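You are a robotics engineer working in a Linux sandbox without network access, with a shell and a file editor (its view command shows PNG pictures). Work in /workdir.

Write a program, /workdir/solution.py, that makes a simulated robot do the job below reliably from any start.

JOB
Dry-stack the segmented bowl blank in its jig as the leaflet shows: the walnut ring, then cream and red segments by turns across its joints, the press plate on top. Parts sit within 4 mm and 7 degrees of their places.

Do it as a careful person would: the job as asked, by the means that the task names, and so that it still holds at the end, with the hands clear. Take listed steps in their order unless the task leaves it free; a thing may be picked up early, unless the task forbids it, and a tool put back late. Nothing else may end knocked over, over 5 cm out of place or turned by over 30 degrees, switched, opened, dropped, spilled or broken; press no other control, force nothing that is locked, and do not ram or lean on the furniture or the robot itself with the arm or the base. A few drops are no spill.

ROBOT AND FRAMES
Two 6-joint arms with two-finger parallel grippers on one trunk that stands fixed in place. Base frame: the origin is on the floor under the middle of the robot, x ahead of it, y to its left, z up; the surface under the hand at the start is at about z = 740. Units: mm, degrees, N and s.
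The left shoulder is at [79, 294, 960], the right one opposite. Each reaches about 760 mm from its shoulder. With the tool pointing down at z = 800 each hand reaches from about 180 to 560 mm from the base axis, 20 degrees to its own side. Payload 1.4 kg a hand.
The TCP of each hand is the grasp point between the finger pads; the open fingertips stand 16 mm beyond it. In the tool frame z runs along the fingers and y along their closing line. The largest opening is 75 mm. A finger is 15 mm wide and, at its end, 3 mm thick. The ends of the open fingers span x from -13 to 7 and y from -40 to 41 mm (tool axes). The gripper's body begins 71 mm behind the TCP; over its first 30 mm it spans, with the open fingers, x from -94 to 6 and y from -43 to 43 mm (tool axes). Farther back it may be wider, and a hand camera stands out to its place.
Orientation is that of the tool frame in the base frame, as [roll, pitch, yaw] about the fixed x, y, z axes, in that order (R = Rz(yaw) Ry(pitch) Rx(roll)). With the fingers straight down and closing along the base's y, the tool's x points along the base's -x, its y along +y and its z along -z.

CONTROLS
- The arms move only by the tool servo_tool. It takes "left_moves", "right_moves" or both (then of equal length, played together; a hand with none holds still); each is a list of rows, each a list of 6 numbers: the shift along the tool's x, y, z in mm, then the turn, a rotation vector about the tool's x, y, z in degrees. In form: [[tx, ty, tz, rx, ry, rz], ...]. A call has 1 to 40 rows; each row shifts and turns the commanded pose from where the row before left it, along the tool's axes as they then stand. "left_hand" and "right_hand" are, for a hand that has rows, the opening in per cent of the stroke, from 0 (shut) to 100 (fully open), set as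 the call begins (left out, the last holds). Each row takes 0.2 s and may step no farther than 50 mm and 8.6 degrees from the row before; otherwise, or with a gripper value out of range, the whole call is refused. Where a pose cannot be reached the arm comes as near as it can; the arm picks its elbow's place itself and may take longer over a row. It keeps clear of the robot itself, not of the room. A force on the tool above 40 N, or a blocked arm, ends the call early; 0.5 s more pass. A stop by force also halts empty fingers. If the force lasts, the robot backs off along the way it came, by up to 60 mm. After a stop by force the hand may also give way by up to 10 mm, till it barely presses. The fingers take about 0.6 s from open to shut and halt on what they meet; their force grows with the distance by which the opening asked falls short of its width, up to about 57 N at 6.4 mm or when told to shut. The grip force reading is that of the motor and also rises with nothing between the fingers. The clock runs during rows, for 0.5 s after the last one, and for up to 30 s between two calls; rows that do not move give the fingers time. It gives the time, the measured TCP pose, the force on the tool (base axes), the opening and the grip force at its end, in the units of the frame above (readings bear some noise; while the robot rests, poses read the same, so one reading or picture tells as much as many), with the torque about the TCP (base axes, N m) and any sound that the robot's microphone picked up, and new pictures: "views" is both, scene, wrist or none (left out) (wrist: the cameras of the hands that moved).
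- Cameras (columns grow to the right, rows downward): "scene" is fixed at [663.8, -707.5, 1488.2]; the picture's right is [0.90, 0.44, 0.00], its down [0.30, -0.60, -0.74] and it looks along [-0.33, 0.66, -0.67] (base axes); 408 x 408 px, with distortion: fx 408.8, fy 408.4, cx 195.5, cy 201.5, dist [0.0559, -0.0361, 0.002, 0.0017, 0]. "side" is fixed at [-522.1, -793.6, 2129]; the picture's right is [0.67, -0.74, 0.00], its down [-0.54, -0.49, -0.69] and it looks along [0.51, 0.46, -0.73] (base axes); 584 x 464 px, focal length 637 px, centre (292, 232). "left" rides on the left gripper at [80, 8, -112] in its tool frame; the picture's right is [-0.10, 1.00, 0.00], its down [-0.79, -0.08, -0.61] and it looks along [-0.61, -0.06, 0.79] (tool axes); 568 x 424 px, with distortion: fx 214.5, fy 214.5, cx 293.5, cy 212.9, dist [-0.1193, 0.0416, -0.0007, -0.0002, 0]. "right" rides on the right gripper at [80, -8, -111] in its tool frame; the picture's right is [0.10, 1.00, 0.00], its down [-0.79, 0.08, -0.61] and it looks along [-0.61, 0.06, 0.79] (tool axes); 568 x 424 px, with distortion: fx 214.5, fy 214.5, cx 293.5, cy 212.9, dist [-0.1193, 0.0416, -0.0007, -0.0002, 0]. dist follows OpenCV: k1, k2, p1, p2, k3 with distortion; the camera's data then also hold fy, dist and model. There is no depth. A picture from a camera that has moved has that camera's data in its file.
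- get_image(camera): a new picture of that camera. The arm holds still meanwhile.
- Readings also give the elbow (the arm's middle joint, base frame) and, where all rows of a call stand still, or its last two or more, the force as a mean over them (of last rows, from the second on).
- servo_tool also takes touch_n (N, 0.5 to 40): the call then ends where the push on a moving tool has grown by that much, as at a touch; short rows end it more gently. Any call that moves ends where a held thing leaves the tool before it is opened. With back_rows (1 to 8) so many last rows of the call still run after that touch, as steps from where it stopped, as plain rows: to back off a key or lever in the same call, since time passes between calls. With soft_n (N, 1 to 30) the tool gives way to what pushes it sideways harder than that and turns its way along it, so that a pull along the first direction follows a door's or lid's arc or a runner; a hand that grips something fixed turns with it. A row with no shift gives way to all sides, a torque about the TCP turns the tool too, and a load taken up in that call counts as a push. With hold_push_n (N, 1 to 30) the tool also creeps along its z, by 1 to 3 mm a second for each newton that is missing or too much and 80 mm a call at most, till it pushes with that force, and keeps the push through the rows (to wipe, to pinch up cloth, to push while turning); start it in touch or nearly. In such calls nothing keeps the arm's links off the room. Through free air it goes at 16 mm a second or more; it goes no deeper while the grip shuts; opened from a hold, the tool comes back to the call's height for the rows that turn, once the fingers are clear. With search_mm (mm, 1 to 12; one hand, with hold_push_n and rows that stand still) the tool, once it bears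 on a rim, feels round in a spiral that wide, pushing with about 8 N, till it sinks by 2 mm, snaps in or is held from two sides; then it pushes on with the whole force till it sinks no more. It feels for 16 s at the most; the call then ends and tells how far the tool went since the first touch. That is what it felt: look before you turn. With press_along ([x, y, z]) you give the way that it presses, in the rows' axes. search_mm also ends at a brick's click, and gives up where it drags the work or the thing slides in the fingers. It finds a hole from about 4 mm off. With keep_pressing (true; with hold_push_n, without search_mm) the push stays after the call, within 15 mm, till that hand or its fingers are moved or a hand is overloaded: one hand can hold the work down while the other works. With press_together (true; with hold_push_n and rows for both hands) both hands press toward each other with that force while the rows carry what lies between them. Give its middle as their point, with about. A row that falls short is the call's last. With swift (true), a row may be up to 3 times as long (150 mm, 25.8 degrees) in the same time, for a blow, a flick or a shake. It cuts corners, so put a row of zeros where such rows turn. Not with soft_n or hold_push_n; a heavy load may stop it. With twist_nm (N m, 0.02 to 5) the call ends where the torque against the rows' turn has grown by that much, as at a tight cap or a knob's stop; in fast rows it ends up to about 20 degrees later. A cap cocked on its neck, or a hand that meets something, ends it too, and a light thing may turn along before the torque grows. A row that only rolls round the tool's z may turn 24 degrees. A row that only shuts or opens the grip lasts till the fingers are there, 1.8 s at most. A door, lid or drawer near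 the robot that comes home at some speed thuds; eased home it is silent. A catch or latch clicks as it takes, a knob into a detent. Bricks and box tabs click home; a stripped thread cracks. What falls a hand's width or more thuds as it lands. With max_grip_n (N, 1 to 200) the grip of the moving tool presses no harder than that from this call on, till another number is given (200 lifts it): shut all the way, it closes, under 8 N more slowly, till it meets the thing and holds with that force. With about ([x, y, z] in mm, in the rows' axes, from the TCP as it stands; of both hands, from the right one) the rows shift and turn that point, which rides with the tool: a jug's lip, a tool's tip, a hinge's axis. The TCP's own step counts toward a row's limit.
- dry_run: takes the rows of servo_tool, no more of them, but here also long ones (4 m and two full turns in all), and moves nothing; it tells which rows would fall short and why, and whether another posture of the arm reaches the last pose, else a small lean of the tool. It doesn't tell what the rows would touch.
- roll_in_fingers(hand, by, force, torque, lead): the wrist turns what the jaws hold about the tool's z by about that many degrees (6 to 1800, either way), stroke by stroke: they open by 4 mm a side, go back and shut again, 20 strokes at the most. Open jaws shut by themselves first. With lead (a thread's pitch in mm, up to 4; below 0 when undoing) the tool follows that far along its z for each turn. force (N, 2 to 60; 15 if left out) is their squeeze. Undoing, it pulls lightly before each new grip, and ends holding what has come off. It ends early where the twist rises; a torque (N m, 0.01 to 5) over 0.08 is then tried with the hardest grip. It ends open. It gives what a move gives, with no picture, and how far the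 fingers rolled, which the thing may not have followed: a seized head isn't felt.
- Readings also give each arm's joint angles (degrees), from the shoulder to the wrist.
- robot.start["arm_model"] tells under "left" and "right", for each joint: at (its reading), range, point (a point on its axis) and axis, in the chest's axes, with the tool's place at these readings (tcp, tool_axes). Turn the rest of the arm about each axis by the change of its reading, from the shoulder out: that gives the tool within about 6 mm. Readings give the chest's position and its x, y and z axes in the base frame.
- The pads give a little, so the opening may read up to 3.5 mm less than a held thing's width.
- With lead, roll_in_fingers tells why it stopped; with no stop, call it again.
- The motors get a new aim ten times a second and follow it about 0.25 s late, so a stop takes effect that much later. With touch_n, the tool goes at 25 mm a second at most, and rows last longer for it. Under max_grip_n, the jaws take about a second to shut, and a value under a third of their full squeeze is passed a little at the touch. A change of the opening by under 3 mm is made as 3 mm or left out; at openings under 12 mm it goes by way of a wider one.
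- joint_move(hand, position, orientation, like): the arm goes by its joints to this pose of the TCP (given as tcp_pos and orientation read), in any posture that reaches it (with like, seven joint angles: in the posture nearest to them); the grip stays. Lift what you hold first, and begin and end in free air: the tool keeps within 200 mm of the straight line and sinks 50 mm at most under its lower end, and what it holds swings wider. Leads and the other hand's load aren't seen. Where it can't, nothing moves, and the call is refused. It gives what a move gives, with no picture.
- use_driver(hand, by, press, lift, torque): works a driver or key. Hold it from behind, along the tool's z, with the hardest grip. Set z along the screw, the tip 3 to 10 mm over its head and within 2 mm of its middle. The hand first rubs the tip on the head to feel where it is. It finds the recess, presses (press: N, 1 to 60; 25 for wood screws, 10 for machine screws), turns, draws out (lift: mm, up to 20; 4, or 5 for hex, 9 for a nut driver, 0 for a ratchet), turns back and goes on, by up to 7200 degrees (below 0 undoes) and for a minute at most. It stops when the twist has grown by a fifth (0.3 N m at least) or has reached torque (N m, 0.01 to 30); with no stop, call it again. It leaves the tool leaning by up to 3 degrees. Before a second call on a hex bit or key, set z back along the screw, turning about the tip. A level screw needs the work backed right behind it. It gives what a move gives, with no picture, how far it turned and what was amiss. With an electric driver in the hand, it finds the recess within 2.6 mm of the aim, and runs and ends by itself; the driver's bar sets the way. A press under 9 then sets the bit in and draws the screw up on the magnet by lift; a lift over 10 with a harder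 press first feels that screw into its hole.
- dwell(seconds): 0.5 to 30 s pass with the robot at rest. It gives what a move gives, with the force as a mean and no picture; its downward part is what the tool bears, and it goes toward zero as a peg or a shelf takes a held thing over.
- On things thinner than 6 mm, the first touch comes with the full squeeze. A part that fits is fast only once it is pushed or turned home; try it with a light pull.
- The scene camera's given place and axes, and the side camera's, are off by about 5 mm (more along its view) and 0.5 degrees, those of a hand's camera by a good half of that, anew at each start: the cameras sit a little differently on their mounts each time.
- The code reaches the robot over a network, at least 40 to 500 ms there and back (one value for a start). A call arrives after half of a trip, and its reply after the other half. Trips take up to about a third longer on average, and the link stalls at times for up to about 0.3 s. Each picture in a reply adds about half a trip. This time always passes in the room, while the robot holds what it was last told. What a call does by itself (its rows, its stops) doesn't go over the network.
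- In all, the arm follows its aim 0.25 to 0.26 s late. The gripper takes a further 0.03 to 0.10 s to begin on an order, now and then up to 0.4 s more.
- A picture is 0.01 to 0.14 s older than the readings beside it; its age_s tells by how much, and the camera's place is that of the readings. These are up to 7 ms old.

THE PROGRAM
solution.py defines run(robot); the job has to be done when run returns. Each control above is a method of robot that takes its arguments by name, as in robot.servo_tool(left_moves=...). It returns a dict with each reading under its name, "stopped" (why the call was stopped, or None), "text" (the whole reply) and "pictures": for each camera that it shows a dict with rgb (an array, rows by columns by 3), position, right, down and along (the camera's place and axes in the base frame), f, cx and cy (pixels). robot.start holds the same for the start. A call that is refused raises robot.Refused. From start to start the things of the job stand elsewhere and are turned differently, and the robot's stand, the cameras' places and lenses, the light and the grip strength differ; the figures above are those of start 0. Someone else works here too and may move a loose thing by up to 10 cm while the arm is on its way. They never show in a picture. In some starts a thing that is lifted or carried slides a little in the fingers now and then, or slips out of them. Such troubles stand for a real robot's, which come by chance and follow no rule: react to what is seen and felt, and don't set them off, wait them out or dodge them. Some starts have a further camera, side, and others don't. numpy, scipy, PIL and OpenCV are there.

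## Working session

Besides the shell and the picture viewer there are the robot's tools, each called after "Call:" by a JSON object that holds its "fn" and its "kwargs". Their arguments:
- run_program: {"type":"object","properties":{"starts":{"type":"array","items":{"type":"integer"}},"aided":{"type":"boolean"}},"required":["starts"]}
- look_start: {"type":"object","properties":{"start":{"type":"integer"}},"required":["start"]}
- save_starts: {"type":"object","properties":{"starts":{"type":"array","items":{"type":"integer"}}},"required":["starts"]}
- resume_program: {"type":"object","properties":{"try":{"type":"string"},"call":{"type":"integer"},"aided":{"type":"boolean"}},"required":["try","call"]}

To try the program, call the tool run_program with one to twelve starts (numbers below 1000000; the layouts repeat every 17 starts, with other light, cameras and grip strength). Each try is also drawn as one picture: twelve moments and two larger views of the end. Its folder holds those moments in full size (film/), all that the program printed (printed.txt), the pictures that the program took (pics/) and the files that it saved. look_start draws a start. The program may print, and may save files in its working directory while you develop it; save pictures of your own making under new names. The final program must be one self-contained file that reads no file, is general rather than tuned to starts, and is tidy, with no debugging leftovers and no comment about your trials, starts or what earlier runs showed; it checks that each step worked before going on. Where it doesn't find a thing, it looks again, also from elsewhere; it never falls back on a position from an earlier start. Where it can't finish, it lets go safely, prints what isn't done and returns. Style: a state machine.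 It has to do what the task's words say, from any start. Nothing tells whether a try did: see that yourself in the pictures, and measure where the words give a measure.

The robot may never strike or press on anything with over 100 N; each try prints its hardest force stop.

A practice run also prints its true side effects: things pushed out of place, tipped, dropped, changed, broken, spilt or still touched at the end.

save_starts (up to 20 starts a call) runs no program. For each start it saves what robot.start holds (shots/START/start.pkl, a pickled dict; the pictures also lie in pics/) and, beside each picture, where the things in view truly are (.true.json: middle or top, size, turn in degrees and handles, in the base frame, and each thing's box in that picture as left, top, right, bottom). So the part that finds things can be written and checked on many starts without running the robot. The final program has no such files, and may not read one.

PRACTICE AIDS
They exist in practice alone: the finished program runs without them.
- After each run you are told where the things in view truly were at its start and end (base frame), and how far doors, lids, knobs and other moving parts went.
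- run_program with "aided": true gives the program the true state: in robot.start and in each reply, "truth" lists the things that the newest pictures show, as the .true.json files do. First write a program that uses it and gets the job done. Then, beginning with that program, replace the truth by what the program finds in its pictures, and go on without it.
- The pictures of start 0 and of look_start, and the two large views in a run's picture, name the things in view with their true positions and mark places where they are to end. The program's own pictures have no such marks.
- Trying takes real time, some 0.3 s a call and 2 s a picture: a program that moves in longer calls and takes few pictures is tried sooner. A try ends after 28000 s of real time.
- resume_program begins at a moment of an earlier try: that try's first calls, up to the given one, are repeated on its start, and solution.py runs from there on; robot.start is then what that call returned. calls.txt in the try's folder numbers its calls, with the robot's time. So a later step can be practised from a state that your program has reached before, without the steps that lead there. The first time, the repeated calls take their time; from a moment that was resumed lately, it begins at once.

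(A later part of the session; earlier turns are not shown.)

```bash
cd /workdir && ls && wc -l src/*.py && cat build.py
```

```text
a1.py
an1.py
an2.py
an3.py
board.py
body0.py
body1.py
body2.py
body3.py
body4.py
body5.py
build.py
chk1.py
chk10.py
chk2.py
chk3.py
chk4.py
chk5.py
chk6.py
chk7.py
chk8.py
chk9.py
cream0.py
cream1.py
dev.py
dims.py
find0.py
find1.py
find2.py
find3.py
hid0.py
hook.py
jig0.py
kin0.py
pics
plan0.py
plan1.py
plan2.py
plan3.py
plot.py
pr.sh
probe_base.py
probe_ctl.py
runs
sheet.py
shots
show1.py
show2.py
show3.py
solution.py
src
start0
struct.pkl
struct_fit.py
struct_fit2.py
tint0.py
tint1.py
tint2.py
truth.py
v
vis0.py
  135 src/00_geometry.py
  144 src/10_shapes.py
  247 src/20_vision.py
  343 src/25_finding.py
   98 src/30_calibration.py
  198 src/40_arm.py
  379 src/50_planning.py
  361 src/60_job.py
 1905 total
import glob, sys
s = ''.join(open(f).read() for f in sorted(glob.glob('/workdir/src/*.py')))
if len(sys.argv) > 1:
    s += f'\nDEV_MOVES, DEV_MISHAPS = {sys.argv[1]}, {sys.argv[2]}\n' + open('/workdir/hook.py').read()
open('/workdir/solution.py', 'w').write(s)
compile(s, 'solution.py', 'exec'); print(s.count('\n'), 'lines')
```

```bash
cd /workdir && cat src/00_geometry.py src/10_shapes.py src/20_vision.py
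```

```text
"""Dry-stacks the segmented bowl blank in its jig.

The hand cameras find the parts by fitting their known shapes to the edges in
the pictures. Views of the jig calibrate the arms first. Every grip and every
placing is steered by a picture from close by and checked by another.
Lengths are in mm and angles in degrees; poses are 4 x 4 matrices.
"""
import itertools

import cv2
import numpy as np
from scipy.optimize import least_squares, linear_sum_assignment
from scipy.spatial import ConvexHull
from scipy.spatial.transform import Rotation

X, Y, Z = np.eye(3)


# ------------------------------------------------------------------- poses

def unit(v):
    return v / (np.linalg.norm(v, axis=-1, keepdims=True) + 1e-12)


def turn(rotation_vector):
    pose = np.eye(4)
    pose[:3, :3] = cv2.Rodrigues(np.radians(np.asarray(rotation_vector, float)))[0]
    return pose


def shift(vector):
    pose = np.eye(4)
    pose[:3, 3] = vector
    return pose


def inverse(pose):
    result = np.eye(4)
    result[:3, :3] = pose[:3, :3].T
    result[:3, 3] = -pose[:3, 3] @ pose[:3, :3]
    return result


def carry(pose, points):
    """Points given in a pose's frame, in the outer frame; for an array of poses, once for each."""
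    if pose.ndim > 2:
        return points @ np.swapaxes(pose[..., :3, :3], -1, -2) + pose[..., None, :3, 3]
    return points @ pose[:3, :3].T + pose[:3, 3]


def moved(pose, step):
    """The pose shifted by step[:3] and turned by step[3:] about its own origin."""
    result = turn(step[3:]) @ pose
    result[:3, 3] = pose[:3, 3] + step[:3]
    return result


def step_between(start, end):
    rotation = Rotation.from_matrix(end[:3, :3] @ start[:3, :3].T)
    return np.r_[end[:3, 3] - start[:3, 3], rotation.as_rotvec(degrees=True)]


def heading(vector):
    return np.degrees(np.arctan2(vector[1], vector[0]))


def direction(angle):
    return np.array([np.cos(np.radians(angle)), np.sin(np.radians(angle)), 0.0])


def angle_between(a, b):
    return np.degrees(np.arccos(np.clip(unit(a) @ unit(b), -1, 1)))


def spread(*deviations):
    return np.diag(np.square(deviations, dtype=float))


# -------------------------------------------------------------- kinematics

FINGERS_DOWN = turn(180 * Y)
WRIST = np.array([-44.0, 0.0, -166.3])
UPPER_ARM, FOREARM, ELBOW_SET, WRIST_LINK = 264.0, 245.0, 60.0, 74.0


def arm_base(side):
    return np.array([60.0, 300.0 * side, 960.0])


def hand_pose(position, yaw, lean=0.0, roll=0.0):
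    """Fingers down, leant about the level line across `yaw`, then rolled about themselves."""
    return shift(position) @ turn(yaw * Z) @ turn(lean * Y) @ turn(roll * Z) @ FINGERS_DOWN


def about(axis, angles):
    """The rotation matrices for an array of angles about one axis."""
    cross, angles = np.cross(np.eye(3), axis), np.radians(angles)[..., None, None]
    return np.eye(3) + np.sin(angles) * cross + (1 - np.cos(angles)) * (cross @ cross)


def forward(side, joints):
    """The tool's pose for six joint angles, or for an array of such; side is 1 (left) or -1 (right)."""
    q = np.moveaxis(joints, -1, 0)
    angles = np.radians(np.stack([q[1], q[1] + q[2], q[1] + q[2] - 90, q[1] + q[2] + q[3]], -1))
    links = np.array([UPPER_ARM, FOREARM, ELBOW_SET, WRIST_LINK])
    swivel = about(Z, -side * q[0])
    axes = (swivel @ about(Y, q[1] + q[2] + q[3] - 180) @ about(X, side * (q[4] - 90))
            @ about(Z, side * q[5]) @ FINGERS_DOWN[:3, :3])
    out, up = 20 + np.sin(angles) @ links, np.cos(angles) @ links
    poses = np.tile(np.eye(4), q[0].shape + (1, 1))
    poses[..., :3, :3] = axes
    poses[..., :3, 3] = arm_base(side) + out[..., None] * swivel[..., 0] + up[..., None] * Z - axes @ WRIST
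    return poses


def backward(side, poses):
    """The joint angles for a pose or an array of poses; the elbow is straight where out of reach."""
    wrist = poses[..., :3, 3] + poses[..., :3, :3] @ WRIST - arm_base(side)
    azimuth = np.arctan2(wrist[..., 1], wrist[..., 0])
    cos, sin = np.cos(azimuth)[..., None], np.sin(azimuth)[..., None]
    axes = poses[..., :3, :3] @ FINGERS_DOWN[:3, :3]
    outward = cos * axes[..., 0, :] + sin * axes[..., 1, :]
    across = cos * axes[..., 1, :] - sin * axes[..., 0, :]
    pitch = np.arctan2(outward[..., 2], axes[..., 2, 2])
    roll = -np.arcsin(np.clip(across[..., 2], -1, 1))
    yaw = np.arctan2(across[..., 0], across[..., 1])
    out = np.hypot(wrist[..., 0], wrist[..., 1]) + WRIST_LINK * np.sin(pitch) - 20
    up = wrist[..., 2] + WRIST_LINK * np.cos(pitch)
    lower = np.hypot(FOREARM, ELBOW_SET)
    bend = np.arccos(np.clip((out ** 2 + up ** 2 - UPPER_ARM ** 2 - lower ** 2)
                             / (2 * UPPER_ARM * lower), -1, 1))
    shoulder = np.arctan2(out, up) - np.arctan2(lower * np.sin(bend), UPPER_ARM + lower * np.cos(bend))
    elbow = bend + np.arctan2(ELBOW_SET, FOREARM)
    return np.degrees(np.stack([-side * azimuth, shoulder, elbow, pitch + np.pi - shoulder - elbow,
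                                np.pi / 2 + side * roll, side * yaw], -1))


# ------------------------------------------------------------------ shapes

THICKNESS = 18.0
TRAY_HEIGHT = 9.0
JIG_HEIGHT, JIG_RADIUS = 25.5, 85.0
FENCE_INNER, FENCE_OUTER, FENCE_HEIGHT = 59.1, 67.15, 5.0
PIN_RADIUS, PIN_HEIGHT = 5.0, 52.5
PLATE_RADIUS, PLATE_HEIGHT = 60.0, 12.0
KNOB_RADIUS, KNOB_SHOULDER, KNOB_TOP, BORE_RADIUS = 18.4, 39.0, 42.0, 5.0
TIP, STROKE = 16.0, 75.0
MITRE = np.tan(np.radians(22.5))


def polygon(corners, radius, first=0.0):
    return radius * np.array([direction(first + 360 * k / corners)[:2] for k in range(corners)])


def prism(outline, bottom, top):
    return np.array([[x, y, z] for z in (bottom, top) for x, y in outline], float)


def edge(start, end, normal, other, tint, span, piece):
    """Pieces of the edge between two faces with these normals, the narrower `span` wide."""
    count = max(1, round(np.linalg.norm(end - start) / piece) - 1)
    places = np.linspace(0, 1, count + 2)[1:-1]
    return [(start + (end - start) * t, unit(end - start), normal, other, tint, span) for t in places]


def prism_edges(outline, bottom, top, tint, piece, facing=1, uprights=True):
    """The edges of a prism on an anticlockwise outline; facing -1 makes it a hole."""
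    pieces = []
    corners = np.c_[outline, np.zeros(len(outline))]
    normals = facing * np.cross(unit(np.roll(corners, -1, 0) - corners), Z)
    for k, corner in enumerate(corners):
        following = corners[(k + 1) % len(corners)]
        for z, cap in ((bottom, -Z), (top, Z)):
            pieces += edge(corner + z * Z, following + z * Z, normals[k], cap, tint, top - bottom, piece)
        if uprights:
            pieces += edge(corner + bottom * Z, corner + top * Z, normals[k], normals[k - 1], tint, top - bottom, 6)
    return pieces


def rim(radius, z, cap, tint, span, count, facing=1):
    outwards = [direction(360 * k / count) for k in range(count)]
    return [(radius * n + z * Z, np.cross(Z, n), facing * n, cap, tint, span) for n in outwards]


class Shape:
    """Convex solids, which hide and obstruct, and pieces of their edges, which are fitted."""

    def __init__(self, solids, pieces):
        self.solids = solids
        self.corners = np.vstack(solids)
        self.radius = np.linalg.norm(self.corners, axis=1).max()
        self.planes = [np.unique(ConvexHull(solid).equations.round(5), axis=0) for solid in solids]
        self.points, self.tangents, self.normals, self.others, self.tints, self.spans = map(np.array, zip(*pieces))

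    def distance(self, points):
        """About how far each point lies outside; negative inside."""
        return np.min([(points @ p[:, :3].T + p[:, 3]).max(-1) for p in self.planes], axis=0)

    def hides(self, points, eye, margin):
        """Which points it hides from the eye when grown by the margin."""
        hidden = np.zeros(len(points), bool)
        for planes in self.planes:
            height = points @ planes[:, :3].T + planes[:, 3] - margin
            rate = (eye - points) @ planes[:, :3].T
            crossing = -height / np.where(np.abs(rate) < 1e-9, 1e-9, rate)
            enter = np.where(rate < 0, crossing, 0).max(1)
            leave = np.where(rate >= 0, crossing, 1).min(1)
            hidden |= enter < leave
        return hidden


def segment_shape(tint, length, width):
    """Its x runs along it and its y points out of the ring."""
    short = length - 2 * width * MITRE
    outline = np.array([[-short, -width], [short, -width], [length, width], [-length, width]]) / 2
    half = THICKNESS / 2
    return Shape([prism(outline, -half, half)], prism_edges(outline, -half, half, tint, 5))


def jig_shape():
    """Its origin is the foot of the pin, and its x is square to a side of the fence."""
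    inner, outer = (polygon(8, reach / np.cos(np.radians(22.5)), 22.5) for reach in (FENCE_INNER, FENCE_OUTER))
    fence = [prism([inner[k - 1], outer[k - 1], outer[k], inner[k]], 0, FENCE_HEIGHT) for k in range(8)]
    pieces = (prism_edges(outer, 0, FENCE_HEIGHT, 'fence', 7, uprights=False)
              + prism_edges(inner, 0, FENCE_HEIGHT, 'fence', 7, facing=-1, uprights=False)
              + rim(JIG_RADIUS, 0, Z, 'white', 100, 64))
    return Shape([prism(polygon(24, JIG_RADIUS), -JIG_HEIGHT, 0),
                  prism(polygon(8, PIN_RADIUS + 0.5), 0, PIN_HEIGHT), *fence], pieces)


def plate_shape():
    """Its origin is the middle of its underside."""
    pieces = (rim(PLATE_RADIUS, PLATE_HEIGHT, Z, 'plate', 100, 64)
              + rim(KNOB_RADIUS, PLATE_HEIGHT, -Z, 'plain', 100, 16)
              + rim(KNOB_RADIUS, KNOB_SHOULDER, Z, 'plain', 100, 16)
              + rim(BORE_RADIUS, KNOB_TOP, Z, 'plain', 100, 10, facing=-1))
    return Shape([prism(polygon(24, PLATE_RADIUS), 0, PLATE_HEIGHT),
                  prism(polygon(12, KNOB_RADIUS), PLATE_HEIGHT, KNOB_TOP)], pieces)


LENGTHS = {'walnut': 47.3, 'cream': 54.1, 'red': 54.1}
WIDTHS = {'walnut': 24.0, 'cream': 26.0, 'red': 26.0, 'plate': 2 * KNOB_RADIUS, 'jig': 2 * PIN_RADIUS}
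SHAPES = {kind: segment_shape(kind, length, WIDTHS[kind]) for kind, length in LENGTHS.items()}
SHAPES.update(plate=plate_shape(), jig=jig_shape())

# A finger's sections along the tool's z: z, the x of its back edge, its thickness at the front edge.
FINGER_FRONT = 7.0
FINGER = np.array([[16, -4, 2], [6, -14, 3.3], [-9, -28, 5.5], [-24, -48, 13], [-34, -72, 18.5],
                   [-42, -95, 22], [-62, -95, 24]])


def finger_solids(opening):
    return [np.array([[x, side * (opening / 2 + y), z] for z, back, thick in pair
                      for x, y in ((FINGER_FRONT, 0), (FINGER_FRONT, thick), (back, 0), (back, thick / 2))])
            for side in (1, -1) for pair in zip(FINGER, FINGER[1:])]


def box(low, high):
    return np.array(list(itertools.product(*zip(low, high))), float)


PALM = [box((-95, -45, -85), (8, 45, -52)), box((-75, -30, -200), (-10, 30, -85))]
CAMERA = box((74, -22, -138), (102, 22, -106))

BEAM = np.array([[-150.0, -429.0, 792.0], [152.0, 429.0, 853.0]])
COLUMN_RADIUS, COLUMN_FOOT = 55.0, 912.0


def hand_corners(opening):
    slides = box((-91, -opening / 2 - 22, -62), (4, opening / 2 + 22, -50))
    return np.unique(np.vstack([*finger_solids(opening), *PALM, CAMERA, slides]), axis=0)


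def body_distance(points):
    """How far the points are from the robot's beam and from the columns of its arms."""
    points = np.stack([points[..., 0], np.abs(points[..., 1]), points[..., 2]], -1)
    beam = np.linalg.norm(points - points.clip(*BEAM), axis=-1)
    column = np.linalg.norm((points - arm_base(1))[..., :2], axis=-1) - COLUMN_RADIUS
    return np.minimum(beam, np.maximum(column, COLUMN_FOOT - points[..., 2]))


# ---------------------------------------------------------------- pictures

WORKPLACE = np.array([[130.0, -560.0], [720.0, 700.0]])
CELL = 3.0
GRID = np.dstack(np.meshgrid(*(np.arange(low, high, CELL) for low, high in WORKPLACE.T), indexing='ij'))
FAINT_EDGE = 0.07
JOINT = 2.0  # between like parts that lie nearer than this, no edge need show


def ramp(value, start, end):
    return np.clip((value - start) / (end - start), 0, 1)


def disc(radius):
    return cv2.getStructuringElement(cv2.MORPH_ELLIPSE, (2 * radius + 1,) * 2)


class Lens:
    def __init__(self, picture):
        self.focal = np.array([picture['f'], picture.get('fy', picture['f'])])
        self.centre = np.array([picture['cx'], picture['cy']])
        self.distortion = np.array(picture.get('dist', np.zeros(5)), float)
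        self.height, self.width = picture['rgb'].shape[:2]
        pixels = np.dstack(np.meshgrid(np.arange(self.width), np.arange(self.height)))
        flat = (pixels - self.centre) / self.focal
        for _ in range(30):
            flat += 0.6 * (pixels - self.pixels(np.dstack([flat, np.ones(flat.shape[:2])]))) / self.focal
        self.rays = np.dstack([flat, np.ones(flat.shape[:2])])

    def pixels(self, points):
        """Where points, given in the camera's frame, show."""
        x, y = np.moveaxis(points[..., :2] / np.maximum(points[..., 2:], 1e-3), -1, 0).clip(-3, 3)
        k1, k2, p1, p2, k3 = self.distortion
        r = x * x + y * y
        gain = 1 + r * (k1 + r * (k2 + r * k3))
        return self.centre + self.focal * np.stack([x * gain + 2 * p1 * x * y + p2 * (r + 2 * x * x),
                                                    y * gain + p1 * (r + 2 * y * y) + 2 * p2 * x * y], -1)


def sample(image, pixels):
    """The image's values at fractional pixel places."""
    flat = pixels.reshape(len(pixels), -1, 2).astype(np.float32)
    values = cv2.remap(image, flat, None, cv2.INTER_LINEAR, borderMode=cv2.BORDER_REPLICATE)
    return values.reshape(pixels.shape[:-1] + image.shape[2:])


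class View:
    """A hand camera's picture, with the camera's place and how well each pixel matches each tint."""

    def __init__(self, rgb, lens, tool, mount, opening, table):
        self.lens, self.tool, self.table = lens, tool, table
        self.pose = tool @ mount
        self.eye = self.pose[:3, 3]
        self.image = np.log(rgb.astype(np.float32) + 12)
        hand = np.zeros(rgb.shape[:2], np.uint8)
        for solid in finger_solids(opening) + PALM:
            outline = lens.pixels(carry(inverse(mount), solid)).clip(-2000, 2000)
            cv2.fillConvexPoly(hand, cv2.convexHull(outline.round().astype(np.int32)), 1)
        self.unobstructed = cv2.dilate(hand, disc(3)) == 0
        self.unobstructed[:3] = self.unobstructed[-3:] = False
        self.unobstructed[:, :3] = self.unobstructed[:, -3:] = False
        self.rays = (lens.rays @ self.pose[:3, :3].T).astype(np.float32)
        ground = self.eye[:2] + self.rays[..., :2] * ((self.eye[2] - table) / np.maximum(-self.rays[..., 2:], 1e-3))
        self.workplace = self.unobstructed & np.all((ground > WORKPLACE[0]) & (ground < WORKPLACE[1]), -1)
        self.tints = self.classify()
        self.blurred = {}

    def classify(self):
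        """Colours are taken relative to the table's wood, which cancels light and colour cast."""
        r, g, b = cv2.split(cv2.GaussianBlur(self.image, (0, 0), 0.7))
        redness, yellowness, light = r - g, g - b, g
        wood = self.workplace & (r - b > 0.3) & (r - b < 1.0) & (redness < 0.4) & (redness > 0.05) & (light > 4.3)
        if wood.sum() < 200:
            wood = self.unobstructed
        redness, yellowness, light = (channel - np.median(channel[wood]) for channel in (redness, yellowness, light))
        hue = redness + yellowness
        print_strokes = cv2.morphologyEx(light, cv2.MORPH_BLACKHAT, disc(4))
        return {
            'fence': ramp(redness, 0.08, 0.2) * ramp(yellowness, 0.02, 0.15) * ramp(light, -1.0, -0.7),
            'white': ramp(yellowness, -0.17, -0.23) * ramp(light, 0.0, 0.2),
            'tray': ramp(redness, -0.12, -0.18) * ramp(light, 0.2, 0.0) * ramp(light, -1.2, -0.9),
            'walnut': ramp(redness, -0.06, 0.0) * ramp(redness, 0.35, 0.25) * ramp(light, 0.2, 0.0) * np.maximum(
                ramp(redness - yellowness, 0.06, 0.13), ramp(light, -0.7, -1.0) * ramp(redness, 0.0, 0.06)),
            'red': ramp(redness, 0.25, 0.4) * ramp(redness - yellowness, 0.2, 0.4),
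            'cream': ramp(hue, -0.05, -0.11) * ramp(hue - 0.15 * light, -0.5, -0.4) * ramp(yellowness, -0.22, -0.17)
            * ramp(light, -1.0, -0.7) * ramp(print_strokes, 0.2, 0.1),
            'plate': ramp(light, -0.05, 0.3) * ramp(hue, -0.22, -0.14),
            'table': ramp(np.hypot(redness, yellowness), 0.09, 0.05) * ramp(np.abs(light), 0.6, 0.45),
            'plain': np.zeros_like(light),
        }

    def correct(self, change):
        """Takes the camera to have been elsewhere by this much."""
        self.tool, self.pose = change @ self.tool, change @ self.pose
        self.eye, self.rays = self.pose[:3, 3], self.rays @ change[:3, :3].T

    def project(self, points):
        return self.lens.pixels((points - self.eye) @ self.pose[:3, :3])

    def shows(self, pixels):
        column, row = np.moveaxis(pixels.round().astype(int), -1, 0)
        return self.unobstructed[row.clip(0, self.lens.height - 1), column.clip(0, self.lens.width - 1)]

    def shows_all(self, points):
        return ((points - self.eye) @ self.pose[:3, 2]).min() > 10 and self.shows(self.project(points)).all()

    def overhead(self, layer, height):
        """A layer of the picture as seen from above on a level plane, and where that is in view."""
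        points = np.dstack([GRID, np.full(GRID.shape[:2], height)])
        pixels = self.project(points)
        return sample(layer, pixels), self.shows(pixels) & (unit(points - self.eye) @ self.pose[:3, 2] > 0.4)

    def smooth(self, name, blur):
        """A tint, or for 'edges' the tensor of the colour gradients, blurred."""
        if (name, blur) not in self.blurred:
            if name == 'edges':
                dx, dy = (cv2.Sobel(self.image, -1, *order, scale=1 / 8) for order in ((1, 0), (0, 1)))
                layer = np.dstack([(dx * dx).sum(-1), (2 * dx * dy).sum(-1), (dy * dy).sum(-1)])
                layer /= layer[..., :1] + layer[..., 2:] + FAINT_EDGE ** 2
            else:
                layer = self.tints[name].astype(np.float32)
            self.blurred[name, blur] = cv2.GaussianBlur(layer, (0, 0), blur)
        return self.blurred[name, blur]


# ----------------------------------------------------------- shape fitting

class Outline:
    """The pieces of a shape's edges that a view shows, and how they move when its pose does."""

    def __init__(self, view, shape, pose, others):
        eye = carry(inverse(pose), view.eye)
        sight = eye - shape.points
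        scale = view.lens.focal[0] / np.linalg.norm(sight, axis=1)
        facing = np.stack([(unit(sight) * n).sum(1) for n in (shape.normals, shape.others)])
        breadth = facing * shape.spans * scale
        border = facing.min(0) <= 0
        chosen = np.flatnonzero(facing.max(0) > 0)
        points = carry(pose, shape.points[chosen])
        keep = view.shows(view.project(points))
        if len(shape.solids) > 1:
            keep &= ~shape.hides(shape.points[chosen], eye, -0.7)
        afloat = points + 2 * unit(view.eye - points)
        for other in others:
            back = inverse(other.pose)
            keep &= ~other.shape.hides(carry(back, afloat), carry(back, view.eye), 0.5)
            if other.shape is shape:
                keep &= other.distance(points) > JOINT
        chosen, points = chosen[keep], points[keep]
        self.count = len(chosen)
        self.border, self.tints = border[chosen], shape.tints[chosen]
        self.pixels = view.project(points)
        gradient = np.stack([view.project(points + 0.1 * axis) - self.pixels for axis in (X, Y, Z)], -1) / 0.1
        self.along = unit(np.einsum('nij,nj->ni', gradient, shape.tangents[chosen] @ pose[:3, :3].T))
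        outward = np.einsum('nij,nj->ni', gradient, (shape.normals + shape.others)[chosen] @ pose[:3, :3].T)
        self.across = self.along[:, ::-1] * [-1, 1]
        self.across *= np.where((self.across * outward).sum(1) < 0, -1, 1)[:, None]
        arms = np.radians(points - pose[:3, 3])
        self.motion = np.concatenate([gradient, np.cross(arms[:, None], gradient)], -1)
        narrow = np.where(border, breadth.max(0), breadth.min(0))[chosen]
        self.noise = 0.35 + np.where(narrow < 3, 0.6 * narrow, 0)

    def match(self, view, steps, blur):
        """For each trial step of the pose, how well edges and tints agree with the picture."""
        pixels = self.pixels[:, None] + np.einsum('nik,sk->nsi', self.motion, steps)
        x, y = self.across.T
        tensor = sample(view.smooth('edges', blur), pixels)
        score = np.einsum('nsk,nk->ns', tensor, np.c_[x * x, x * y, y * y] - 0.25 * np.array([1, 0, 1]))
        gap = (1 + blur) * self.across[:, None]
        for tint in set(self.tints):
            these = (self.tints == tint) & self.border
            if these.any():
                layer = view.smooth(tint, blur)
                score[these] += sample(layer, (pixels - gap)[these]) - sample(layer, (pixels + gap)[these])
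        return score.mean(0)

    def offsets(self, view, reach):
        """How far across each piece the best edge of the picture lies, and how clear it is."""
        places = np.arange(-reach - 1.0, reach + 1.1, 0.25)
        pixels = (self.pixels[:, None, None] + places[:, None, None] * self.across[:, None, None]
                  + np.array([-1.5, -0.5, 0.5, 1.5])[:, None] * self.along[:, None, None])
        profile = sample(view.image, pixels).mean(2)
        profile = np.exp(profile / 2)
        strength = np.linalg.norm(profile[:, 6:] - profile[:, :-6], axis=-1) / profile.mean((1, 2))[:, None] / 0.75
        before, here, after = strength[:, :-2], strength[:, 1:-1], strength[:, 2:]
        places = places[4:-4]
        worth = (here >= before) * (here > after) * here / (here + 2 * FAINT_EDGE) * np.exp(-(places / reach) ** 2)
        best = (np.arange(self.count), worth.argmax(1))
        curve = np.minimum(before[best] - 2 * here[best] + after[best], -1e-6)
        offset = places[best[1]] + 0.125 * np.clip((before[best] - after[best]) / curve, -2, 2)
        return offset, ramp(here[best], 0.4 * FAINT_EDGE, 1.5 * FAINT_EDGE) * (worth[best] > 0)


class Fit:
    def __init__(self, pose, covariance, support=0.0, count=0, information=None):
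        self.pose, self.covariance, self.information = pose, covariance, information
        self.support, self.count = support, count


FEWEST_PIECES = 8
TRIALS = np.random.default_rng(0).standard_normal((500, 6))
TRIALS = np.vstack([np.zeros(6), TRIALS, -TRIALS])


def search(view, shape, prior, covariance, others=()):
    """A rough pose: the best of many drawn round the prior one, in ever narrower rounds."""
    pose, scatter, stiffness = prior, covariance, np.linalg.inv(covariance)
    for _ in range(6):
        outline = Outline(view, shape, pose, others)
        if outline.count < FEWEST_PIECES:
            break
        width = np.sqrt(np.einsum('nik,kl,nil->', outline.motion, scatter, outline.motion) / outline.count / 2)
        steps = TRIALS @ np.linalg.cholesky(scatter).T
        total = steps + step_between(prior, pose)
        score = (outline.match(view, steps, 3.0 if width > 6 else 1.6 if width > 2.5 else 0.8)
                 - 0.008 * np.einsum('sk,kl,sl->s', total, stiffness, total))
        best = steps[np.argsort(-score)[:30]]
        pose, scatter = moved(pose, best[:10].mean(0)), np.cov(best.T) + 0.05 * scatter
        if width < 1.5:
            break
    return pose


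def refine(view, shape, pose, prior, covariance, others=()):
    """Draws the shape's edges onto the picture's and weighs that against the prior pose."""
    stiffness = np.linalg.inv(covariance)
    for reach in (3.0, 2.5, 2.0, 1.5, 1.5):
        outline = Outline(view, shape, pose, others)
        if outline.count < FEWEST_PIECES:
            return Fit(prior, covariance, count=outline.count)
        offset, clearness = outline.offsets(view, reach)
        rows = np.einsum('ni,nik->nk', outline.across, outline.motion)
        pull, step = stiffness @ step_between(pose, prior), np.zeros(6)
        for _ in range(3):
            miss = offset - rows @ step
            weight = clearness / outline.noise ** 2 / (1 + (miss / (0.4 * reach)) ** 2) ** 2
            information = rows.T @ (rows * weight[:, None])
            step = np.linalg.solve(information + stiffness, rows.T @ (weight * offset) + pull)
        pose = moved(pose, step)
    support = np.mean(clearness * ramp(np.abs(miss) / outline.noise, 3.5, 1.5))
    return Fit(pose, np.linalg.inv(information + stiffness), support, outline.count, information)


def locate(view, shape, prior, covariance, others=()):
    return refine(view, shape, search(view, shape, prior, covariance, others), prior, covariance, others)
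```

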